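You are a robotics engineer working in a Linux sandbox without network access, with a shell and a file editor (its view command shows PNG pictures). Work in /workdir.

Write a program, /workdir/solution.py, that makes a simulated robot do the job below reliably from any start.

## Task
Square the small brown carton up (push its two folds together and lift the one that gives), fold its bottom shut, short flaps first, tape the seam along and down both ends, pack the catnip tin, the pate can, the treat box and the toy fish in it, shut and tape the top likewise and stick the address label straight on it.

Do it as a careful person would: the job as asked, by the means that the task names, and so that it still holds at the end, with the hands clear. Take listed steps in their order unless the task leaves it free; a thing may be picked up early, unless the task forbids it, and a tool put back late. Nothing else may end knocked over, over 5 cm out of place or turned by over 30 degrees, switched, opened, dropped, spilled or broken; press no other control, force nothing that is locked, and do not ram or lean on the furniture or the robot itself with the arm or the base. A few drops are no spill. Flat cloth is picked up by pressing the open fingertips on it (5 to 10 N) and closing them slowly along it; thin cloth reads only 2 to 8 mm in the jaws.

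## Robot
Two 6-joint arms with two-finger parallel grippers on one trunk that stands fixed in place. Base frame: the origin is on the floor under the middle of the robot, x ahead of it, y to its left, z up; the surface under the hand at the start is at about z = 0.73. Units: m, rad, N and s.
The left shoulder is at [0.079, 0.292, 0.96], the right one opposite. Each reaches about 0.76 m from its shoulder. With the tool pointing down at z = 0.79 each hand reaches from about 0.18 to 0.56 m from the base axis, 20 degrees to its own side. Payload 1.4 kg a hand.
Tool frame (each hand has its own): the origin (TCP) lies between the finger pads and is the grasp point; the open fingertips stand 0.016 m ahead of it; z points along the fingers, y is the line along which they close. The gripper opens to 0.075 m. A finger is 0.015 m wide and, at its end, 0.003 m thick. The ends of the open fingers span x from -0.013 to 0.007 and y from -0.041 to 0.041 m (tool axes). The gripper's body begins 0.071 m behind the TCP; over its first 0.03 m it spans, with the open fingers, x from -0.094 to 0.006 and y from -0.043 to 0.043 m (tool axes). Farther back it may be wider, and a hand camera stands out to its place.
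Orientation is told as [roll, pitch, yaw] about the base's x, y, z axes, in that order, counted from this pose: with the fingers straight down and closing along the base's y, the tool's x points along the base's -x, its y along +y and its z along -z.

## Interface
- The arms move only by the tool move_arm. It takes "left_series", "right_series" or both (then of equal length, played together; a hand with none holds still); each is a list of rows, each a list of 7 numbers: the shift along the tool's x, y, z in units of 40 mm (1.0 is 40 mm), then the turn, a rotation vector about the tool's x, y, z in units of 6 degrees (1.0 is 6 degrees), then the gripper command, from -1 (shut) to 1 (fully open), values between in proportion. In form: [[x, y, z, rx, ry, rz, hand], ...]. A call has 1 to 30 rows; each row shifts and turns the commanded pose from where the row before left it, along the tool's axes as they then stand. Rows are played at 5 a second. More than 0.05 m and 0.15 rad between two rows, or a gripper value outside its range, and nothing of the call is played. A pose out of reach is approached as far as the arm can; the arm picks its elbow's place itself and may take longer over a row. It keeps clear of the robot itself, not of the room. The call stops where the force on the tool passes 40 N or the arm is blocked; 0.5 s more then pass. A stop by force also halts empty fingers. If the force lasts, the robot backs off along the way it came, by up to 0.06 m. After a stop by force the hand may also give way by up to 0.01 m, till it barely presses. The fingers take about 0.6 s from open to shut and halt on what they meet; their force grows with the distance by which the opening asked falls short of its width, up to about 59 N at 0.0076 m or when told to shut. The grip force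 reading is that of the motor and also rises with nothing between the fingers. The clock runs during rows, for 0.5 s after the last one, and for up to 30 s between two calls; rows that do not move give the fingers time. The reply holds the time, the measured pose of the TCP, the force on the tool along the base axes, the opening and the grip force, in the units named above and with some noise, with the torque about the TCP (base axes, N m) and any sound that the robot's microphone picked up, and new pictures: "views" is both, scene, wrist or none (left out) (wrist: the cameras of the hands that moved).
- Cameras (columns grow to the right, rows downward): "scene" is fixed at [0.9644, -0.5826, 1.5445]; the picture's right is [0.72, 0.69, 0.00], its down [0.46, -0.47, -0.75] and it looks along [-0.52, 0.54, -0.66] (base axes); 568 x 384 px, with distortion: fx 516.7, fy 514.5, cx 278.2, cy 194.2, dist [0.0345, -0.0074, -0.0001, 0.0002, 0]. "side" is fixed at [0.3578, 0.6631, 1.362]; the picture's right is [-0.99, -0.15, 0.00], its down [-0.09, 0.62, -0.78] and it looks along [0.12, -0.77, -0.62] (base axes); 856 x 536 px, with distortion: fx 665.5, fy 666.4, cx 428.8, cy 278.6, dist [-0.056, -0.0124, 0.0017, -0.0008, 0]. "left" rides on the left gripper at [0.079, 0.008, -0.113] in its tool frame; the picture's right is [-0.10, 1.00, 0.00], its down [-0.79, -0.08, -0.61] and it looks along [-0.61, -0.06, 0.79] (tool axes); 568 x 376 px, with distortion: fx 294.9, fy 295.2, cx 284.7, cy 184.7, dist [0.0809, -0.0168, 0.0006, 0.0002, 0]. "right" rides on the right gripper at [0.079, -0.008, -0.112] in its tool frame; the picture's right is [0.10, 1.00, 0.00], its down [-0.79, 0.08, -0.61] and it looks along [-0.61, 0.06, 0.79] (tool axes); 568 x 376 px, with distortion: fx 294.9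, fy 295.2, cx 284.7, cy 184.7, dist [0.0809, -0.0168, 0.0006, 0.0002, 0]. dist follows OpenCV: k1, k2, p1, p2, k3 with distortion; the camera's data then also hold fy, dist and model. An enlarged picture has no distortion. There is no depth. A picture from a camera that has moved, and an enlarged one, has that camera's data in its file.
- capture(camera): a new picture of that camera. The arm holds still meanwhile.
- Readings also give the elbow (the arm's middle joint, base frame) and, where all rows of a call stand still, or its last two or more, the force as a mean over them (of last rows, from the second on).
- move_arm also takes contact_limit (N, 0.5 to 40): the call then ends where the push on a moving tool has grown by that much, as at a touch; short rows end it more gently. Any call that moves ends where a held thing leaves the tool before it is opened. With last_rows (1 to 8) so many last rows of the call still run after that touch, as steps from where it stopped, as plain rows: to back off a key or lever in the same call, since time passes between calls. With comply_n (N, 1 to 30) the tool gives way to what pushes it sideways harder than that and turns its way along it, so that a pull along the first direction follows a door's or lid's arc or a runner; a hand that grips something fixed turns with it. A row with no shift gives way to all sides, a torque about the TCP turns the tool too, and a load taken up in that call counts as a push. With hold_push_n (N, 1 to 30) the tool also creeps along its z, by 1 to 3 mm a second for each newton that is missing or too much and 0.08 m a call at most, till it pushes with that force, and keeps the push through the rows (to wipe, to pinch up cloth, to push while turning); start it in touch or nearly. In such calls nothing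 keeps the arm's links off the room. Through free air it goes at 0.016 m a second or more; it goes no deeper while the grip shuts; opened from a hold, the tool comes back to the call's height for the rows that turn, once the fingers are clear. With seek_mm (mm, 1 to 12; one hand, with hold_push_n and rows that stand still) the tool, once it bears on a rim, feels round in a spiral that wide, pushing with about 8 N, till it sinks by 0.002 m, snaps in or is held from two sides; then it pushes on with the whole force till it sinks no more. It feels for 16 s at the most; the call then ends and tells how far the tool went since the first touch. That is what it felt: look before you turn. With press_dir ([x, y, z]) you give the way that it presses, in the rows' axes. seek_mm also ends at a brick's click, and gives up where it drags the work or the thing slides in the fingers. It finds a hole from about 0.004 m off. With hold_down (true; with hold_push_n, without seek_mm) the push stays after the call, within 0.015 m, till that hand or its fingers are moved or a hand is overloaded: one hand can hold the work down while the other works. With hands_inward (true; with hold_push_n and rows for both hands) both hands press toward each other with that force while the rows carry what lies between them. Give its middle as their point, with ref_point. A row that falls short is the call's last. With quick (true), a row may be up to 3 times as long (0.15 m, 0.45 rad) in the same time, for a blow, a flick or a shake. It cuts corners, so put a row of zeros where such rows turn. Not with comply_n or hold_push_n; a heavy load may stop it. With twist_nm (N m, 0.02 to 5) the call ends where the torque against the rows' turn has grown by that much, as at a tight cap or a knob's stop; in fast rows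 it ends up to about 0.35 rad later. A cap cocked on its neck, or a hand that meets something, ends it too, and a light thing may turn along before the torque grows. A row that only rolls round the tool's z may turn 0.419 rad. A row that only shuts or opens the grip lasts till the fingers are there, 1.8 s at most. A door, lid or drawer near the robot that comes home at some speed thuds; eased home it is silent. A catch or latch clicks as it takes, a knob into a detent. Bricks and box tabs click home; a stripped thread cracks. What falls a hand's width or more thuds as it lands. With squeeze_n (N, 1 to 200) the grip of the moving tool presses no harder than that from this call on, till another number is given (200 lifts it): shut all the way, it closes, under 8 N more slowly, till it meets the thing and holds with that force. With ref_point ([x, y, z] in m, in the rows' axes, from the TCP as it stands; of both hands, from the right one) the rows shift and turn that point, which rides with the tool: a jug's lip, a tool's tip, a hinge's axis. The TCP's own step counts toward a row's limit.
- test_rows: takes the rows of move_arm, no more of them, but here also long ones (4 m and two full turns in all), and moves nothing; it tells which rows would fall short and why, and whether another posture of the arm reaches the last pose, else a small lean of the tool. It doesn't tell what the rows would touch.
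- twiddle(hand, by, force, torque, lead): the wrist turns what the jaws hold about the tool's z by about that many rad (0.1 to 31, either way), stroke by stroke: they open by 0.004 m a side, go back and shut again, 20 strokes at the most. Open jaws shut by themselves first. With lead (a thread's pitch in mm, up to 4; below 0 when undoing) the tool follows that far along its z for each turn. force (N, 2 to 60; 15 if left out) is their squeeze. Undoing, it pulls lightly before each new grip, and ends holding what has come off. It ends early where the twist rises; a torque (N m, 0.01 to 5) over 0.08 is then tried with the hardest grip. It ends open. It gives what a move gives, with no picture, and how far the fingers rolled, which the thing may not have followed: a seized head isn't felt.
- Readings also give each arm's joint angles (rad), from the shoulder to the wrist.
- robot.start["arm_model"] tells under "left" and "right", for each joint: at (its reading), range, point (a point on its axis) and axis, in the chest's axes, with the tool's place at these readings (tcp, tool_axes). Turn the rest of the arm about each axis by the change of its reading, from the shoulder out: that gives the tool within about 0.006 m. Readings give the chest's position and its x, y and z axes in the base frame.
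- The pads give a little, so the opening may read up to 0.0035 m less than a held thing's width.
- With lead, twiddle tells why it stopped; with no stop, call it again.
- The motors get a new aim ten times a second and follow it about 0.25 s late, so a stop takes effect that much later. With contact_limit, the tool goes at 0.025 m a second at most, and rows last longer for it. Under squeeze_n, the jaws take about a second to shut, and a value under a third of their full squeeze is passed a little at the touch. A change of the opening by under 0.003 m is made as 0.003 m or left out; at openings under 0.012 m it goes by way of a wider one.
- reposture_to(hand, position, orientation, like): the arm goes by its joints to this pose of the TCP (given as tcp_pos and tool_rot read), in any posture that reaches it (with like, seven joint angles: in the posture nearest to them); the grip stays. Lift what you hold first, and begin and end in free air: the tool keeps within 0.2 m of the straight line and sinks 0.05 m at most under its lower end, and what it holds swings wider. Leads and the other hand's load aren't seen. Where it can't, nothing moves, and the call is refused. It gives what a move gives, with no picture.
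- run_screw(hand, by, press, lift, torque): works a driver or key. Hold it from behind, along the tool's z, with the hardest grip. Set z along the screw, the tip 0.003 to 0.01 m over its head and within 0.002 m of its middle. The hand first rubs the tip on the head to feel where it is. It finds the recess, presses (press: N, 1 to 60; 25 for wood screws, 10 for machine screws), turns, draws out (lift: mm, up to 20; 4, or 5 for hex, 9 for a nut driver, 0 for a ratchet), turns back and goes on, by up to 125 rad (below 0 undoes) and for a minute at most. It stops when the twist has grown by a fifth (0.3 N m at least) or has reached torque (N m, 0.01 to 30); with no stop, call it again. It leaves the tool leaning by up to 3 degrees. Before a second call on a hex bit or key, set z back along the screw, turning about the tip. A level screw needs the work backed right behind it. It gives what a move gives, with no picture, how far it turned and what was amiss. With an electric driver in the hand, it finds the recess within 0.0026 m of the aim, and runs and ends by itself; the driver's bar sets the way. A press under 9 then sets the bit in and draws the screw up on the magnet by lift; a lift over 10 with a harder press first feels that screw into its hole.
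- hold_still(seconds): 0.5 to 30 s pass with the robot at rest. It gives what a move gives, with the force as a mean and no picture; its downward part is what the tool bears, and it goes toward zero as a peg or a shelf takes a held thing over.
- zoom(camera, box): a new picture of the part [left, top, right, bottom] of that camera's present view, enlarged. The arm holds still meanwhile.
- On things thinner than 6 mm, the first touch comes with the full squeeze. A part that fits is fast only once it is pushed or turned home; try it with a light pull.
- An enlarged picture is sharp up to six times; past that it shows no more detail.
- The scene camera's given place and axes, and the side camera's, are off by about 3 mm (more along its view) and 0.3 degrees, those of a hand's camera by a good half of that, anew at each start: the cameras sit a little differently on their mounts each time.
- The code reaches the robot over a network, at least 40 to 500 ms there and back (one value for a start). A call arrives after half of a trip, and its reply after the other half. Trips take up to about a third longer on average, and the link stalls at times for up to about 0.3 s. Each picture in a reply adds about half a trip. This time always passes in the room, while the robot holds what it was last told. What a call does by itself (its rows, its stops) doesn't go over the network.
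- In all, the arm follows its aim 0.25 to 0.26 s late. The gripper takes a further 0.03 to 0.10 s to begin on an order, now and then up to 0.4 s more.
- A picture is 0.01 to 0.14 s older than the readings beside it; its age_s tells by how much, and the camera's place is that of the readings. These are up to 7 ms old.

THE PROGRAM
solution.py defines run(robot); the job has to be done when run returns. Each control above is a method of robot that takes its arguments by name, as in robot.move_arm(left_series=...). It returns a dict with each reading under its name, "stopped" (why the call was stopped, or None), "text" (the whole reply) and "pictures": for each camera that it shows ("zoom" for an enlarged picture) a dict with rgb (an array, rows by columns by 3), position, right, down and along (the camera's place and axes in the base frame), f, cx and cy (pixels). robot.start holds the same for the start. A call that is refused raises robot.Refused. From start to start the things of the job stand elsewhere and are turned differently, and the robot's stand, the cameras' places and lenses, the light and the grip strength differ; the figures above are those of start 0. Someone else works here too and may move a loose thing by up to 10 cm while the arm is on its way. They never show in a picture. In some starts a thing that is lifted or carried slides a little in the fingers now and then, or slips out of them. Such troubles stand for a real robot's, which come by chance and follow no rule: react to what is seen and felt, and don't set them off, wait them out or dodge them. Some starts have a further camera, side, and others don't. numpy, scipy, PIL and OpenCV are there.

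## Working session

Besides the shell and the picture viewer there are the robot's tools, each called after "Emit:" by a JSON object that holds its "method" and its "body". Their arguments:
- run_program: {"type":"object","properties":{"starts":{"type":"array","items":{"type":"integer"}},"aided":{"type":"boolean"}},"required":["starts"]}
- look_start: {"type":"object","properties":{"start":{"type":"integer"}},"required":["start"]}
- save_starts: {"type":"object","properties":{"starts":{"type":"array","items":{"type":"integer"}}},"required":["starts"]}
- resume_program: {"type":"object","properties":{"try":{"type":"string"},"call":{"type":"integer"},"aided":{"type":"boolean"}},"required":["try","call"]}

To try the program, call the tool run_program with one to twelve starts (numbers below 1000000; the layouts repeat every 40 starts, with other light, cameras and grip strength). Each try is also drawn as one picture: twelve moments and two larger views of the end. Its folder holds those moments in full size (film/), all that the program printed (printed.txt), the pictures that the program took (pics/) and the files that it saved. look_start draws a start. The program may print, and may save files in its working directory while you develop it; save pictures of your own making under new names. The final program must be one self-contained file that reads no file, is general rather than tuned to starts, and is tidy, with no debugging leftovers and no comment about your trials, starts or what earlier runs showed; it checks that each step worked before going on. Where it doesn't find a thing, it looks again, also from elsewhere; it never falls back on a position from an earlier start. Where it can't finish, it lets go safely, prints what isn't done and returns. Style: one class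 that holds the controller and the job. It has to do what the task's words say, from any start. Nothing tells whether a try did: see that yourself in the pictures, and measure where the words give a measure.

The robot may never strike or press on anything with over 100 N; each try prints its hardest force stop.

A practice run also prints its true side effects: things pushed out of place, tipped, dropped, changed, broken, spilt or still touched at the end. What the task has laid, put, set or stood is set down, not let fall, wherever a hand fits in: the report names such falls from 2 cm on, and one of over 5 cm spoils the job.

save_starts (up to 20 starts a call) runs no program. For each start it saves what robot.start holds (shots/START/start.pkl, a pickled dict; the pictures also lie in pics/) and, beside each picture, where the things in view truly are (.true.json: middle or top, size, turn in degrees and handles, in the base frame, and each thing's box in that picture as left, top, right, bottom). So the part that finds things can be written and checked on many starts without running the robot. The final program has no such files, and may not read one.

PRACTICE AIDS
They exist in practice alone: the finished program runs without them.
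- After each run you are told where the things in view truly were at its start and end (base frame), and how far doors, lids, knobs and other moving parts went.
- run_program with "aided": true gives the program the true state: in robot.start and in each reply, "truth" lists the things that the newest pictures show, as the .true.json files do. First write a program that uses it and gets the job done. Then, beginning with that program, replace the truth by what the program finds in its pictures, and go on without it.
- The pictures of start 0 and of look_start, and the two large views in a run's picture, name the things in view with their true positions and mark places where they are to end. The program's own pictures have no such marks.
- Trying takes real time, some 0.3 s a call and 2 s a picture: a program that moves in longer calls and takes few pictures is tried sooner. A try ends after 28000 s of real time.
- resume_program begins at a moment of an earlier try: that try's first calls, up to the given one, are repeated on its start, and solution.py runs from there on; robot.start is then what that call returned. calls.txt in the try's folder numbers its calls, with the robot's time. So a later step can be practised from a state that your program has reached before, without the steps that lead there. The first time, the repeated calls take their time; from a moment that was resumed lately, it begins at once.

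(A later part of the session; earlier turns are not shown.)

View /workdir/pics/m.png

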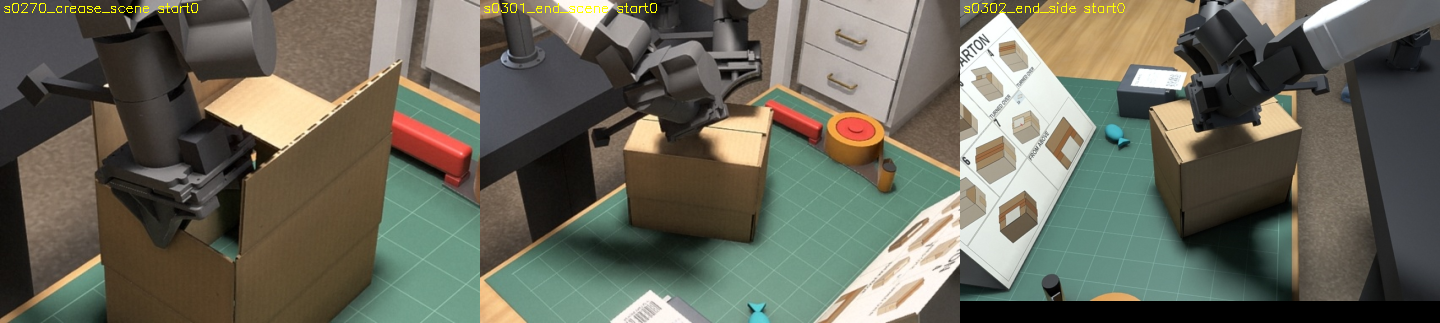

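```bash
cd /workdir && ls && wc -l src/*.py dev/*.py
```

```text
build.py
dev
f_.py
geo.py
grid.py
kin.py
last.sh
lg.py
lib.py
mock.py
mont.py
pics
runs
shots
show.sh
solution.py
src
start0
tab.py
    65 src/00_head.py
   189 src/10_geometry.py
    55 src/15_bodies.py
   102 src/20_pictures.py
   144 src/50_control.py
   101 src/55_planning.py
    42 src/60_looking.py
    19 dev/a1.py
    18 dev/a2.py
    24 dev/a3.py
    26 dev/a4.py
    32 dev/a5.py
    29 dev/a6.py
    24 dev/a7.py
    11 dev/a8.py
     6 dev/a9.py
    43 dev/design.py
    98 dev/devlib.py
    37 dev/e1.py
     9 dev/e10.py
    20 dev/e11.py
    13 dev/e12.py
    15 dev/e13.py
    14 dev/e14.py
    15 dev/e15.py
     6 dev/e16.py
    15 dev/e17.py
    11 dev/e18.py
    13 dev/e19.py
    47 dev/e1b.py
    38 dev/e2.py
    11 dev/e20.py
    23 dev/e3.py
    24 dev/e4.py
    35 dev/e5.py
    23 dev/e6.py
    22 dev/e7.py
    13 dev/e8.py
    18 dev/e9.py
    11 dev/ov.py
    19 dev/search1.py
    14 dev/search2.py
    30 dev/search3.py
   113 dev/steps.py
    15 dev/t1.py
  1652 total
```

```bash
cd /workdir && cat src/00_head.py src/10_geometry.py src/15_bodies.py
```

```text
"""Erect, tape, pack, close and label a small carton with two soft arms.

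All places are in a frame fixed to the grid of the cutting mat; it is square to the base frame and
within a few millimetres of it. The grid also calibrates the arms and the cameras.
"""
import contextlib
import itertools
import re

import cv2
import numpy as np
from scipy.optimize import least_squares, nnls
from scipy.spatial.distance import cdist
from scipy.spatial.transform import Rotation

LEFT, RIGHT = HANDS = ("left", "right")
SIGN = {LEFT: 1.0, RIGHT: -1.0}
OTHER = {LEFT: RIGHT, RIGHT: LEFT}
X, Y, Z = np.eye(3)
DOWN = np.diag([-1.0, 1.0, -1.0])

# Arm. The joints are azimuth, shoulder, elbow, wrist pitch, wrist yaw and roll.
UPPER_ARM, FOREARM, FOREARM_BEND, WRIST = 0.264, 0.25224, 0.24017, 0.074
WRIST_TO_TCP = np.array([0.0439, 0.0, 0.1663])
JOINT_LOW = np.array([-2.5, -1.53, 0.38, -1.53, -1.53, -2.05])
JOINT_HIGH = np.array([2.5, 2.05, 3.05, 1.53, 1.53, 2.05])
JOINT_REACH = np.array([0.5, 0.5, 0.4, 0.27, 0.2, 0.12])
PARKED = np.array([0.45, -0.1, 1.5, 1.2, 0.0, 0.0])
EASY_MARGIN, EASY_GAP = 0.2, 0.02
STIFFNESS = np.array([80.0, 80.0, 80.0, 10.0, 10.0, 10.0])
FRICTION = np.array([0.0058, 0.005, 0.0025, 0.0095, 0.012, 0.011])  # rad of lag with no load
FRICTION_PER_NM = np.array([0.002, 0.0019, 0.0023, 0.006, 0.005, 0.005])
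SAG = np.array([0.0, -0.0006, 0.0, -0.003, -0.0045, 0.0])
BACKLASH = np.array([0.0031, 0.0015, 0.0012, 0.0013, 0.0008, 0.0012])
FLEX = np.array([0.0007, 0.0007, 0.0006, 0.008, 0.01, 0.01])
TWIST_LIMIT = 0.15  # the readings follow the arm's base error only up to this change of a joint
TIP, FULL_OPENING = 0.016, 0.075
FINGER_BALLS = 0.001 * np.array([
    (-1, 1, 12, 4), (-3, 1, 1, 7), (-2, 4, -18, 8), (-13, 4, -20, 8), (-5, 9, -42, 11), (-26, 8, -47, 11),
    (-7, 19, -66, 14), (-45, 19, -67, 13), (-82, 18, -69, 11)])
BODY_BALLS = 0.001 * np.array([
    (-3, 43, -79, 13), (-3, -43, -79, 13), (-85, 43, -79, 13), (-85, -43, -79, 13), (-8, 0, -83, 15),
    (-80, 0, -92, 19), (-44, 35, -81, 13), (-44, -35, -81, 13),
    (-44, 0, -105, 33), (-44, 0, -138, 32), (-44, 0, -170, 33), (25, 5, -118, 9), (58, 7, -123, 9), (92, 9, -130, 18)])
SURVEY = np.array([  # postures of the left arm for looking over the bench; the right arm mirrors them
    (-0.5, 0.7, 1.0, 1.4, 0.3, -0.4), (-0.3, 0.9, 0.6, 1.3, -0.5, -0.4), (-0.1, 0.0, 2.3, 0.3, -0.5, 0.5),
    (-0.2, -0.1, 2.4, 0.2, -0.2, 0.3), (-0.1, 0.5, 1.8, 0.1, -0.7, -0.8), (-0.1, 0.7, 1.4, 1.3, -1.1, -1.6),
    (0.3, 0.7, 1.5, 1.3, -1.0, -1.3), (0.2, 0.7, 1.3, 1.4, -0.4, -1.4), (-0.5, 0.9, 0.9, 1.4, 0.5, 1.5),
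    (-0.4, 0.8, 0.9, 1.3, 0.2, 1.8), (-0.7, 0.2, 2.2, 0.6, 0.8, 1.6), (-0.7, 0.0, 2.5, 0.0, 0.5, 1.8)])

# Bench.
MAT, GRID = 0.732, 0.05
WORK_CENTRE = np.array([0.45, 0.0, 0.85])

# Carton.
LENGTH, WIDTH, BOARD, FLAP, SLOT = 0.21, 0.15, 0.0035, 0.076, 0.002
LONG_HINGE, SHORT_HINGE = 0.0507, 0.047

# Tape gun, in a frame at the middle of its handle with x toward the roller and z along the roll's axis.
ROLL, ROLLER, ROLLER_RADIUS = np.array([0.13, 0.027, 0]), np.array([0.238, -0.033, 0]), 0.012
GUN_WEIGHT, GUN_BALANCE = 4.0, np.array([0.108, 0.015, 0])
GUN_PARTS = (((0.005, 0, 0), (0.065, 0.011, 0.015)), ((0.13, 0.027, 0), (0.053, 0.053, 0.029)),
             ((0.218, -0.015, 0), (0.033, 0.03, 0.029)))
GUN_BALLS = 0.001 * np.array([(-45, 0, 0, 17), (-15, 0, 0, 17), (110, 7, 0, 34), (150, 7, 0, 34), (110, 47, 0, 34),
                              (150, 47, 0, 34), (195, -5, 0, 28), (232, -25, 14, 20), (232, -25, -14, 20)])


class Trouble(Exception):
    """A step of the job could not be done."""


# ---------------------------------------------------------------- geometry

def vec(*values):
    return np.array(values, float)


def unit(v):
    return np.asarray(v, float) / np.linalg.norm(v)


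def heading(angle):
    return vec(np.cos(angle), np.sin(angle), 0)


def wrap(angle, period=2 * np.pi):
    return (angle + period / 2) % period - period / 2


def rot(v):
    return cv2.Rodrigues(np.asarray(v, float))[0]


def rotvec(R):
    return Rotation.from_matrix(R).as_rotvec()


def pose(p=(0, 0, 0), R=np.eye(3)):
    T = np.eye(4)
    T[:3, :3], T[:3, 3] = R, p
    return T


def inverse(T):
    return pose(-T[:3, :3].T @ T[:3, 3], T[:3, :3].T)


def apply(T, points):
    return np.asarray(points, float) @ T[:3, :3].T + T[:3, 3]


def shifted(T, by):
    return pose(T[:3, 3] + by, T[:3, :3])


def blend(A, B, t):
    turn = rotvec(A[:3, :3].T @ B[:3, :3])
    return pose(A[:3, 3] + t * (B - A)[:3, 3], A[:3, :3] @ rot(t * turn))


def apart(A, B):
    """Distance and angle between two poses."""
    cosine = (np.trace(A[:3, :3].T @ B[:3, :3]) - 1) / 2
    return np.linalg.norm((A - B)[:3, 3]), np.arccos(np.clip(cosine, -1, 1))


def tool(tip, along, closing):
    """Tool pose with the fingertips at `tip`, the fingers `along` and the jaws `closing`."""
    z = unit(along)
    x = unit(np.cross(closing, z))
    return pose(tip - TIP * z, np.stack([x, np.cross(z, x), z], 1))


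# ---------------------------------------------------------------- kinematics

def chain(hand, q):
    """Tool pose, and a point on each joint's axis with that axis."""
    out, across = heading(q[0]), heading(q[0] + np.pi / 2)

    def link(angle):
        return out * np.sin(angle) + Z * np.cos(angle)

    base = vec(0.06, 0.3 * SIGN[hand], 0.96)
    shoulder = base + 0.02 * out
    elbow = shoulder + UPPER_ARM * link(q[1])
    wrist = elbow + FOREARM * link(q[1] + q[2] - FOREARM_BEND)
    ahead, hinge = link(q[1:4].sum()), link(q[1:4].sum() - np.pi / 2)
    centre = wrist + WRIST * ahead
    z = ahead * np.cos(q[4]) + across * np.sin(q[4])
    side = across * np.cos(q[4]) - ahead * np.sin(q[4])
    c, s = np.cos(q[5]), np.sin(q[5])
    R = np.stack([side * s - hinge * c, side * c + hinge * s, z], 1)
    return (pose(centre + R @ WRIST_TO_TCP, R),
            np.array([base, shoulder, elbow, wrist, centre, centre]),
            np.array([Z, across, across, across, hinge, z]))


def joints_for(hand, T):
    """Joint angles for a tool pose; they lie outside their ranges where it is out of reach."""
    R = T[:3, :3]
    centre = T[:3, 3] - R @ WRIST_TO_TCP - vec(0.06, 0.3 * SIGN[hand], 0.96)
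    azimuth = np.arctan2(centre[1], centre[0])
    out, across = heading(azimuth), heading(azimuth + np.pi / 2)
    pitch = np.arctan2(R[:, 2] @ out, R[2, 2]) % (2 * np.pi)
    hinge = Z * np.sin(pitch) - out * np.cos(pitch)
    r, h = centre @ out - 0.02 - WRIST * np.sin(pitch), centre[2] - WRIST * np.cos(pitch)
    c = (r * r + h * h - UPPER_ARM ** 2 - FOREARM ** 2) / (2 * UPPER_ARM * FOREARM)
    bend = np.arccos(max(c, -1)) if c < 1 else -np.sqrt(2 * (c - 1))
    shoulder = np.arctan2(r, h) - np.arctan2(FOREARM * np.sin(bend), UPPER_ARM + FOREARM * np.cos(bend))
    elbow = bend + FOREARM_BEND
    return vec(azimuth, shoulder, elbow, pitch - shoulder - elbow,
               np.arcsin(np.clip(R[:, 2] @ across, -1, 1)), np.arctan2(R[:, 1] @ hinge, -R[:, 0] @ hinge))


def joint_margin(q):
    return np.min(np.minimum(q - JOINT_LOW, JOINT_HIGH - q))


def jacobian(hand, q, point=(0, 0, 0)):
    """Motion of a point of the tool, and the tool's turn, for each joint."""
    T, points, axes = chain(hand, q)
    return np.vstack([np.cross(axes, apply(T, point) - points).T, axes.T])


def own_weight(hand, q):
    """Torque of the arm's own weight on each joint."""
    _, p, axes = chain(hand, q)
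    centres = np.array([p[0], (p[1] + p[2]) / 2, (p[2] + p[3]) / 2, (p[3] + p[4]) / 2 + 0.03 * axes[4],
                        p[4], p[4] + 0.08 * axes[5]])
    weights = 9.81 * np.triu(np.tile([0, 1.3, 0.95, 0.45, 0.4, 0.65], (6, 1)))
    moments = weights @ centres - weights.sum(1)[:, None] * p
    return axes[:, 1] * moments[:, 0] - axes[:, 0] * moments[:, 1]


def base_error(hand, q, twist):
    """The shift and turn of the whole arm that its readings leave out in this posture."""
    speed = np.r_[twist[:3] + np.cross(twist[3:], chain(hand, q)[0][:3, 3] - WORK_CENTRE), twist[3:]]
    J = jacobian(hand, q)
    change = abs(J.T @ np.linalg.solve(J @ J.T + 1e-6 * np.eye(6), speed)).max()
    part = twist * TWIST_LIMIT / max(change, TWIST_LIMIT)
    return pose(WORK_CENTRE + part[:3], rot(part[3:])) @ pose(-WORK_CENTRE)


def link_errors(hand, q, errors):
    return errors[:6] + FLEX * (1 + errors[15]) * own_weight(hand, q)


def true_pose(hand, q, errors):
    """Tool pose at joint readings q. The errors are joint offsets, base twist, shift and extra flex."""
    return pose(errors[12:15]) @ base_error(hand, q, errors[6:12]) @ chain(hand, q + link_errors(hand, q, errors))[0]


def true_joints(hand, T, errors):
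    """Joint readings at which the tool truly has this pose."""
    T = shifted(T, -errors[12:15])
    q = joints_for(hand, shifted(T, -errors[6:9])) - errors[:6]
    for _ in range(3):
        q = joints_for(hand, inverse(base_error(hand, q, errors[6:12])) @ T) - link_errors(hand, q, errors)
    return q


def fit_arm(hand, sights, mount, grid_shift):
    """An arm's errors and its camera's mount, from joint readings with camera poses on the grid."""
    spread = np.r_[0.01, 0.015, 0.015, 0.07, 0.07, 0.07, [0.02] * 3, [0.012] * 3, 0.006, 0.006, 0.003, 0.3,
                   [0.0017] * 3, [0.003] * 3]
    usual = np.r_[np.zeros(12), grid_shift, np.zeros(7)]
    floor = np.diag([0.0025] * 3 + [0.0006] * 3) ** 2
    weights = [np.linalg.inv(np.linalg.cholesky(np.linalg.inv(information) + floor)) for _, _, information in sights]

    def mounted(x):
        return pose(x[16:19]) @ mount @ pose(R=rot(x[19:]))

    def misfit(x, rough):
        rows = []
        for (q, camera, _), weight in zip(sights, weights):
            T = true_pose(hand, q, x)
            model = T @ mounted(x)
            turn, slip = rotvec(camera[:3, :3] @ model[:3, :3].T), (camera - model)[:3, 3]
            if rough:
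                unread = (T - chain(hand, q)[0])[:3, 3] - grid_shift
                rows.append(np.r_[turn / 0.005, unread[:2] / 0.012, slip[2] / 0.002])
            else:
                rows.append(weight @ np.r_[turn, wrap(slip[:2], GRID), slip[2]])
        return np.r_[np.ravel(rows), (x - usual) / spread]

    x = usual
    for rough, loss in ((True, "soft_l1"), (False, "soft_l1"), (False, "cauchy")):
        x = least_squares(misfit, x, args=(rough,), loss=loss, f_scale=2, x_scale=spread, max_nfev=30).x
    return x[:16], mounted(x)


def read_pose(reply, hand):
    turn = Rotation.from_euler("xyz", reply[hand + "_tool_rot"]).as_matrix()
    return pose(reply[hand + "_tcp_pos"], turn @ DOWN)


# ---------------------------------------------------------------- bodies
# Arms and what they hold are balls (x, y, z, radius); other things are boxes (pose, half size).

def hand_balls(hand, opening):
    """Balls that cover a gripper and its camera, in the tool's frame, fingertips first."""
    finger = FINGER_BALLS + vec(0, opening / 2, 0, 0)
    return np.vstack([np.stack([finger, finger * vec(1, -1, 1, 1)], 1).reshape(-1, 4),
                      BODY_BALLS * vec(1, SIGN[hand], 1, 1)])


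def placed(T, balls):
    return np.column_stack([apply(T, balls[:, :3]), balls[:, 3]])


def arm_balls(hand, q, carried):
    """Balls that cover an arm in posture q, with those that its tool carries first."""
    T, points, axes = chain(hand, q)
    steps = np.arange(6)[:, None] / 5
    links = np.vstack([points[4] + np.outer((0.045, 0.072), axes[4]), points[3] + steps * (points[2] - points[3]),
                       points[2] + steps[1:] * (points[1] - points[2])])
    return np.vstack([placed(T, carried), np.column_stack([links, [0.034] * 2 + [0.042] * 11])])


def ball_gaps(balls, boxes):
    """The gap between each ball and the box nearest to it."""
    frames, halves = (np.array(part) for part in zip(*boxes))
    beyond = abs((balls[None, :, :3] - frames[:, None, :3, 3]) @ frames[:, :3, :3]) - halves[:, None]
    return (np.linalg.norm(np.maximum(beyond, 0), axis=2) + np.minimum(beyond.max(2), 0)).min(0) - balls[:, 3]


def gap_between(a, b):
    return np.min(cdist(a[:, :3], b[:, :3]) - a[:, 3:] - b[:, 3])


def gun_boxes(T):
    return [(T @ pose(centre), vec(*half)) for centre, half in GUN_PARTS]


def carton_panels(K, shear, flaps):
    """The four walls, then the flaps of the upper end, then those of the lower end, long and short in turn.

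    K has x along the long walls and z toward the upper end. A panel's x runs round the carton and its y outward.
    """
    c, s = np.cos(shear), np.sin(shear)
    long = pose((WIDTH / 2 * c, -WIDTH / 2 * s - BOARD / 2, 0), rot(np.pi * Z)), LENGTH / 2, LONG_HINGE
    short = pose((LENGTH / 2 + BOARD / 2 * s, BOARD / 2 * c, 0), rot(-shear * Z)), WIDTH / 2, SHORT_HINGE
    sides = [(K @ half_turn @ T, half, hinge) for half_turn in (np.eye(4), np.diag([-1.0, -1, 1, 1]))
             for T, half, hinge in (long, short)]
    panels = [(T, vec(half, BOARD / 2, hinge)) for T, half, hinge in sides]
    for end, angles in zip((1, -1), flaps):
        panels += [(T @ pose(end * hinge * Z, rot(end * angle * X)) @ pose(end * FLAP / 2 * Z),
                    vec(half - SLOT, BOARD / 2, FLAP / 2)) for (T, half, hinge), angle in zip(sides, angles)]
    return panels
```

```bash
cd /workdir && cat src/50_control.py src/55_planning.py
```

```text
class Packer:
    """The controller of both arms and the job that they do."""

    def __init__(self, robot):
        self.robot = robot
        self.reply = robot.start
        self.command = {h: read_pose(self.reply, h) for h in HANDS}
        self.goal = {h: joints_for(h, self.command[h]) for h in HANDS}
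        self.opening = {h: FULL_OPENING for h in HANDS}
        self.drift = {h: np.zeros(6) for h in HANDS}  # the way each joint last moved, -1 to 1
        self.trim = {h: np.zeros(6) for h in HANDS}
        self.load = {h: None for h in HANDS}  # weight held, and its place in the tool's frame
        self.push = {h: None for h in HANDS}  # force to exert, and its place in the tool's frame
        self.errors = {h: np.zeros(16) for h in HANDS}
        self.mount = {h: inverse(self.command[h]) @ stated_pose(self.reply["pictures"][h]) for h in HANDS}
        self.held = {h: np.zeros((0, 4)) for h in HANDS}
        self.solids = {"stand": [(pose((0, 0, 0.83)), vec(0.15, 0.45, 0.035)), (pose((-0.04, 0, 1.2)), vec(0.03, 0.03, 0.35))]}

    # ------------------------------------------------------------ where the hands are

    def effort(self, hand, q):
        """Joint torques for what the hand carries and pushes."""
        return sum((force @ jacobian(hand, q, point)[:3] for force, point in filter(None, (self.load[hand], self.push[hand]))),
                   np.zeros(6))

    def joints(self, hand):
        q = joints_for(hand, read_pose(self.reply, hand))
        return q - BACKLASH * self.drift[hand] - FLEX * self.effort(hand, q)

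    def here(self, hand):
        """Where the tool truly is."""
        return true_pose(hand, self.joints(hand), self.errors[hand])

    def aim(self, hand):
        """Where the tool was last sent."""
        return true_pose(hand, self.goal[hand], self.errors[hand])

    def solve(self, hand, T):
        return true_joints(hand, T, self.errors[hand])

    # ------------------------------------------------------------ moving

    def order(self, hand, q):
        """The pose to command so that the joints come to rest at q."""
        step = q - self.goal[hand]
        drift = np.clip(self.drift[hand] + step / 0.004, -1, 1)
        self.trim[hand] = self.trim[hand] * np.exp(-abs(step) / 0.3 - abs(drift - self.drift[hand]))
        self.goal[hand], self.drift[hand] = q, drift
        weight, effort = own_weight(hand, q), self.effort(hand, q)
        friction = FRICTION + FRICTION_PER_NM * abs(weight) + BACKLASH
        lead = SAG * weight + effort * (1 / STIFFNESS + FLEX) + 0.9 * friction * drift + self.trim[hand]
        return chain(hand, np.clip(q + lead, JOINT_LOW, JOINT_HIGH))[0]

    def send(self, tracks, again=3, **options):
        """Play joint tracks of equal length, one entry a row.

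        Card that slides between the jaws ends a call as if it had been dropped; the rest is then played anew,
        and each step checks for itself what its hand holds.
        """
        rows, entry_of_row = {h: [] for h in tracks}, []
        for index, entries in enumerate(zip(*tracks.values())):
            orders = {h: self.order(h, q) for h, q in zip(tracks, entries)}
            parts = 1 + int(max(max(np.divide(apart(self.command[h], T), (0.048, 0.145))) for h, T in orders.items()))
            entry_of_row += [index] * parts
            for hand, T in orders.items():
                begin = self.command[hand]
                for part in range(1, parts + 1):
                    reached = blend(begin, T, part / parts)
                    step = inverse(self.command[hand]) @ reached
                    grip = np.clip(2 * self.opening[hand] / FULL_OPENING - 1, -1, 1)
                    rows[hand].append(np.r_[step[:3, 3] / 0.04, rotvec(step[:3, :3]) / np.radians(6), grip].tolist())
                    self.command[hand] = reached
        for first in range(0, len(entry_of_row), 30):
            self.reply = self.robot.move_arm(**{h + "_series": r[first:first + 30] for h, r in rows.items()}, **options)
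            stop = self.reply["stopped"] or "out of reach" * ("out of reach" in self.reply["text"])
            if not stop:
                continue
            self.take_up(tracks, anchored="now the measured one" in stop)
            row = re.search(r"row (\d+)", stop)
            if "left the tool" not in stop or not again:
                raise Trouble(f"a move did not finish: {stop}")
            index = entry_of_row[min(first + int(row[1]), len(entry_of_row)) - 1] if row else -1
            return self.send({h: track[index:] for h, track in tracks.items()}, again - 1, **options)

    def take_up(self, hands, anchored):
        """Go on from where a stopped call has left the hands."""
        for hand in hands:
            self.drift[hand], self.trim[hand] = np.zeros(6), np.zeros(6)
            self.command[hand], self.goal[hand] = read_pose(self.reply, hand), self.joints(hand)
            if not anchored:
                with contextlib.suppress(self.robot.Refused):
                    self.robot.reposture_to(hand=hand, position=self.reply[hand + "_tcp_pos"],
                                            orientation=self.reply[hand + "_tool_rot"])

    def move(self, speed=0.12, **paths):
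        """Take each named hand in straight lines through a pose or a list of poses, in step."""
        paths = {h: [self.aim(h)] + (p if isinstance(p, list) else [p]) for h, p in paths.items()}
        tracks = {h: [] for h in paths}
        for leg in range(len(next(iter(paths.values()))) - 1):
            length = max(max(np.multiply(apart(p[leg], p[leg + 1]), (1, 0.25))) for p in paths.values())
            count = max(1, int(np.ceil(length / (0.2 * speed) - 0.01)))
            for hand, p in paths.items():
                tracks[hand] += [self.solve(hand, blend(p[leg], p[leg + 1], (i + 1) / count)) for i in range(count)]
        self.send(tracks)

    def turn_joints(self, **ends):
        count = 2 + int(max(np.max(abs(q - self.goal[h])) for h, q in ends.items()) / 0.1)
        self.send({h: np.linspace(self.goal[h], q, count + 1)[1:] for h, q in ends.items()})

    def swing(self, **targets):
        """Take each named hand to a pose by the straight way of its joints."""
        self.turn_joints(**{h: self.solve(h, T) for h, T in targets.items()})

    def settle(self, *hands, point=TIP * Z, within=0.0015, tries=4):
        """Work off what friction has left between a point of each tool and its aim.

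        Joints go on in their last direction where that will do, as turning one back is less exact.
        """
        scale = vec(1, 1, 1, 0.07, 0.07, 0.07)
        for _ in range(tries):
            late = []
            for hand in hands:
                here, aim, q = self.here(hand), self.aim(hand), self.joints(hand)
                error = scale * np.r_[apply(aim, point) - apply(here, point), rotvec(aim[:3, :3] @ here[:3, :3].T)]
                if np.linalg.norm(error) < within:
                    continue
                way = np.where(self.drift[hand] < 0, -1.0, 1.0)
                J = scale[:, None] * jacobian(hand, q, point) * way
                steps = nnls(np.vstack([np.c_[J, -J], np.diag([0.03] * 6 + [0.12] * 6)]), np.r_[error, np.zeros(12)])[0]
                onward, back = np.minimum(steps[:6], 0.04), np.minimum(steps[6:], 0.04)
                turned = back > 0.0025
                self.trim[hand] = np.where(turned, q - self.goal[hand] - way * back, self.trim[hand] + way * onward)
                self.drift[hand] = np.where(turned, -way, np.where(onward > 0.001, way, self.drift[hand]))
                late.append(hand)
            if not late:
                return
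            self.send({h: [self.goal[h]] for h in late})

    def grip(self, squeeze=200, **openings):
        """Set the jaws of each named hand and give them time."""
        self.opening.update(openings)
        self.send({h: [self.goal[h]] * 2 for h in openings}, squeeze_n=squeeze)

    # ------------------------------------------------------------ choosing poses and ways

    def posture(self, hand, T):
        """Joint angles for a pose, good enough for planning."""
        errors = self.errors[hand]
        return joints_for(hand, shifted(T, -errors[6:9] - errors[12:15])) - errors[:6]

    def margin(self, hand, *poses):
        """How far the joints keep from their limits in all of these poses."""
        return min(joint_margin(self.posture(hand, T)) for T in poses)

    def balls(self, hand, q=None, opening=None):
        errors = self.errors[hand]
        carried = np.vstack([hand_balls(hand, self.opening[hand] if opening is None else opening), self.held[hand]])
        return arm_balls(hand, (self.goal[hand] if q is None else q) + errors[:6], carried) + np.r_[errors[6:9] + errors[12:15], 0]

    def boxes(self, but=()):
        return [box for name, boxes in self.solids.items() if name not in but for box in boxes]

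    def ease(self, hand, poses, boxes, opening=None, arms=(), least=-np.inf):
        """1 where the joints and the arm have all the room they need in these poses, under 0 where they have none.

        The fingertips may touch. The reckoning is cut short once it is under `least`.
        """
        postures = [self.posture(hand, T) for T in poses]
        ease = min(1, min(map(joint_margin, postures)) / EASY_MARGIN)
        for q in postures:
            if ease <= least:
                break
            balls = self.balls(hand, q, opening)
            gaps = ball_gaps(balls, boxes)
            gaps[:12] += np.repeat((1, 0.018, 0.008), 4)
            ease = min(ease, min([gaps.min()] + [gap_between(balls, arm) for arm in arms]) / EASY_GAP)
        return ease

    @staticmethod
    def best(rate, *choices):
        """The best rating and the picks that give it, one from each list; earlier picks are preferred."""
        top, chosen = -np.inf, None
        for ranks in sorted(itertools.product(*(range(len(c)) for c in choices)), key=sum):
            picks = [c[i] for c, i in zip(choices, ranks)]
            rating = rate(top + 0.02, *picks)
            if rating > top + 0.02:
                top, chosen = rating, picks
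            if top >= 0.97:
                break
        return top, chosen

    def pick(self, hand, plan, *choices, but=(), opening=None, arms=()):
        """The choices for which `plan` gives the easiest poses."""
        boxes = self.boxes(but)
        ease, picks = self.best(lambda least, *p: self.ease(hand, plan(*p), boxes, opening, arms, least), *choices)
        self.note("pick", hand, round(ease, 2), picks)  #dev
        if ease < 0:
            raise Trouble(f"the {hand} arm has no room for its next move")
        return picks

    def way_room(self, hand, stops, boxes, arm, least):
        """By how much an arm has more room than it needs on its way through these postures."""
        legs = [np.linspace(a, b, 1 + int(abs(b - a) @ JOINT_REACH / 0.015), endpoint=False) for a, b in zip(stops, stops[1:])]
        way = np.vstack(legs + [stops[-1]])

        def gap(q):
            balls = self.balls(hand, q)
            return min(ball_gaps(balls, boxes).min(), gap_between(balls, arm))

        count = np.arange(len(way))
        needs = np.minimum(np.minimum(gap(way[0]) + 0.002 * count, gap(way[-1]) + 0.002 * count[::-1]) - 0.004, 0.025)
        room = np.inf
        for i in np.argsort(count % 4, kind="stable"):
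            room = min(room, gap(way[i]) - needs[i])
            if room <= least:
                break
        return room

    def travel(self, hand, target):
        """Take a hand to a pose or a posture, round whatever is in the way."""
        begin, end = self.goal[hand], self.solve(hand, target) if target.ndim == 2 else target
        boxes, arm = self.boxes(), self.balls(OTHER[hand])
        lifts = [lift * vec(0, -1, 0, 0, 0, 0) for lift in (0, 0.15, 0.3, 0.5, 0.8)]
        detours = np.random.default_rng(0).normal(vec(0, -0.3, 0, 0, 0, 0), 0.4, (200, 6))
        ways = [[begin + a, end + b] for a in lifts for b in lifts] + [[(begin + end) / 2 + d] for d in detours[:100]]
        ways += [[begin + a / 2, end + b / 2] for a, b in zip(detours, detours[::-1])]
        ways = [np.array([begin, *np.clip(way, JOINT_LOW, JOINT_HIGH), end]) for way in ways]
        most, chosen = -np.inf, None
        for stops in sorted(ways, key=lambda stops: np.linalg.norm(np.diff(stops, axis=0) * JOINT_REACH, axis=1).sum()):
            room = self.way_room(hand, stops, boxes, arm, most)
            if room > most:
                most, chosen = room, stops
            if most >= 0:
                break
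        if most < 0: self.note("travel", hand, "room", most)  #dev
        if most < -0.02:
            raise Trouble(f"the {hand} arm finds no free way")
        legs = [np.linspace(a, b, 2 + int(abs(b - a).max() / 0.1))[1:] for a, b in zip(chosen, chosen[1:])]
        self.send({hand: np.vstack(legs)})

    def park(self, *hands):
        for hand in hands:
            self.travel(hand, PARKED * vec(SIGN[hand], 1, 1, 1, 1, 1))
```

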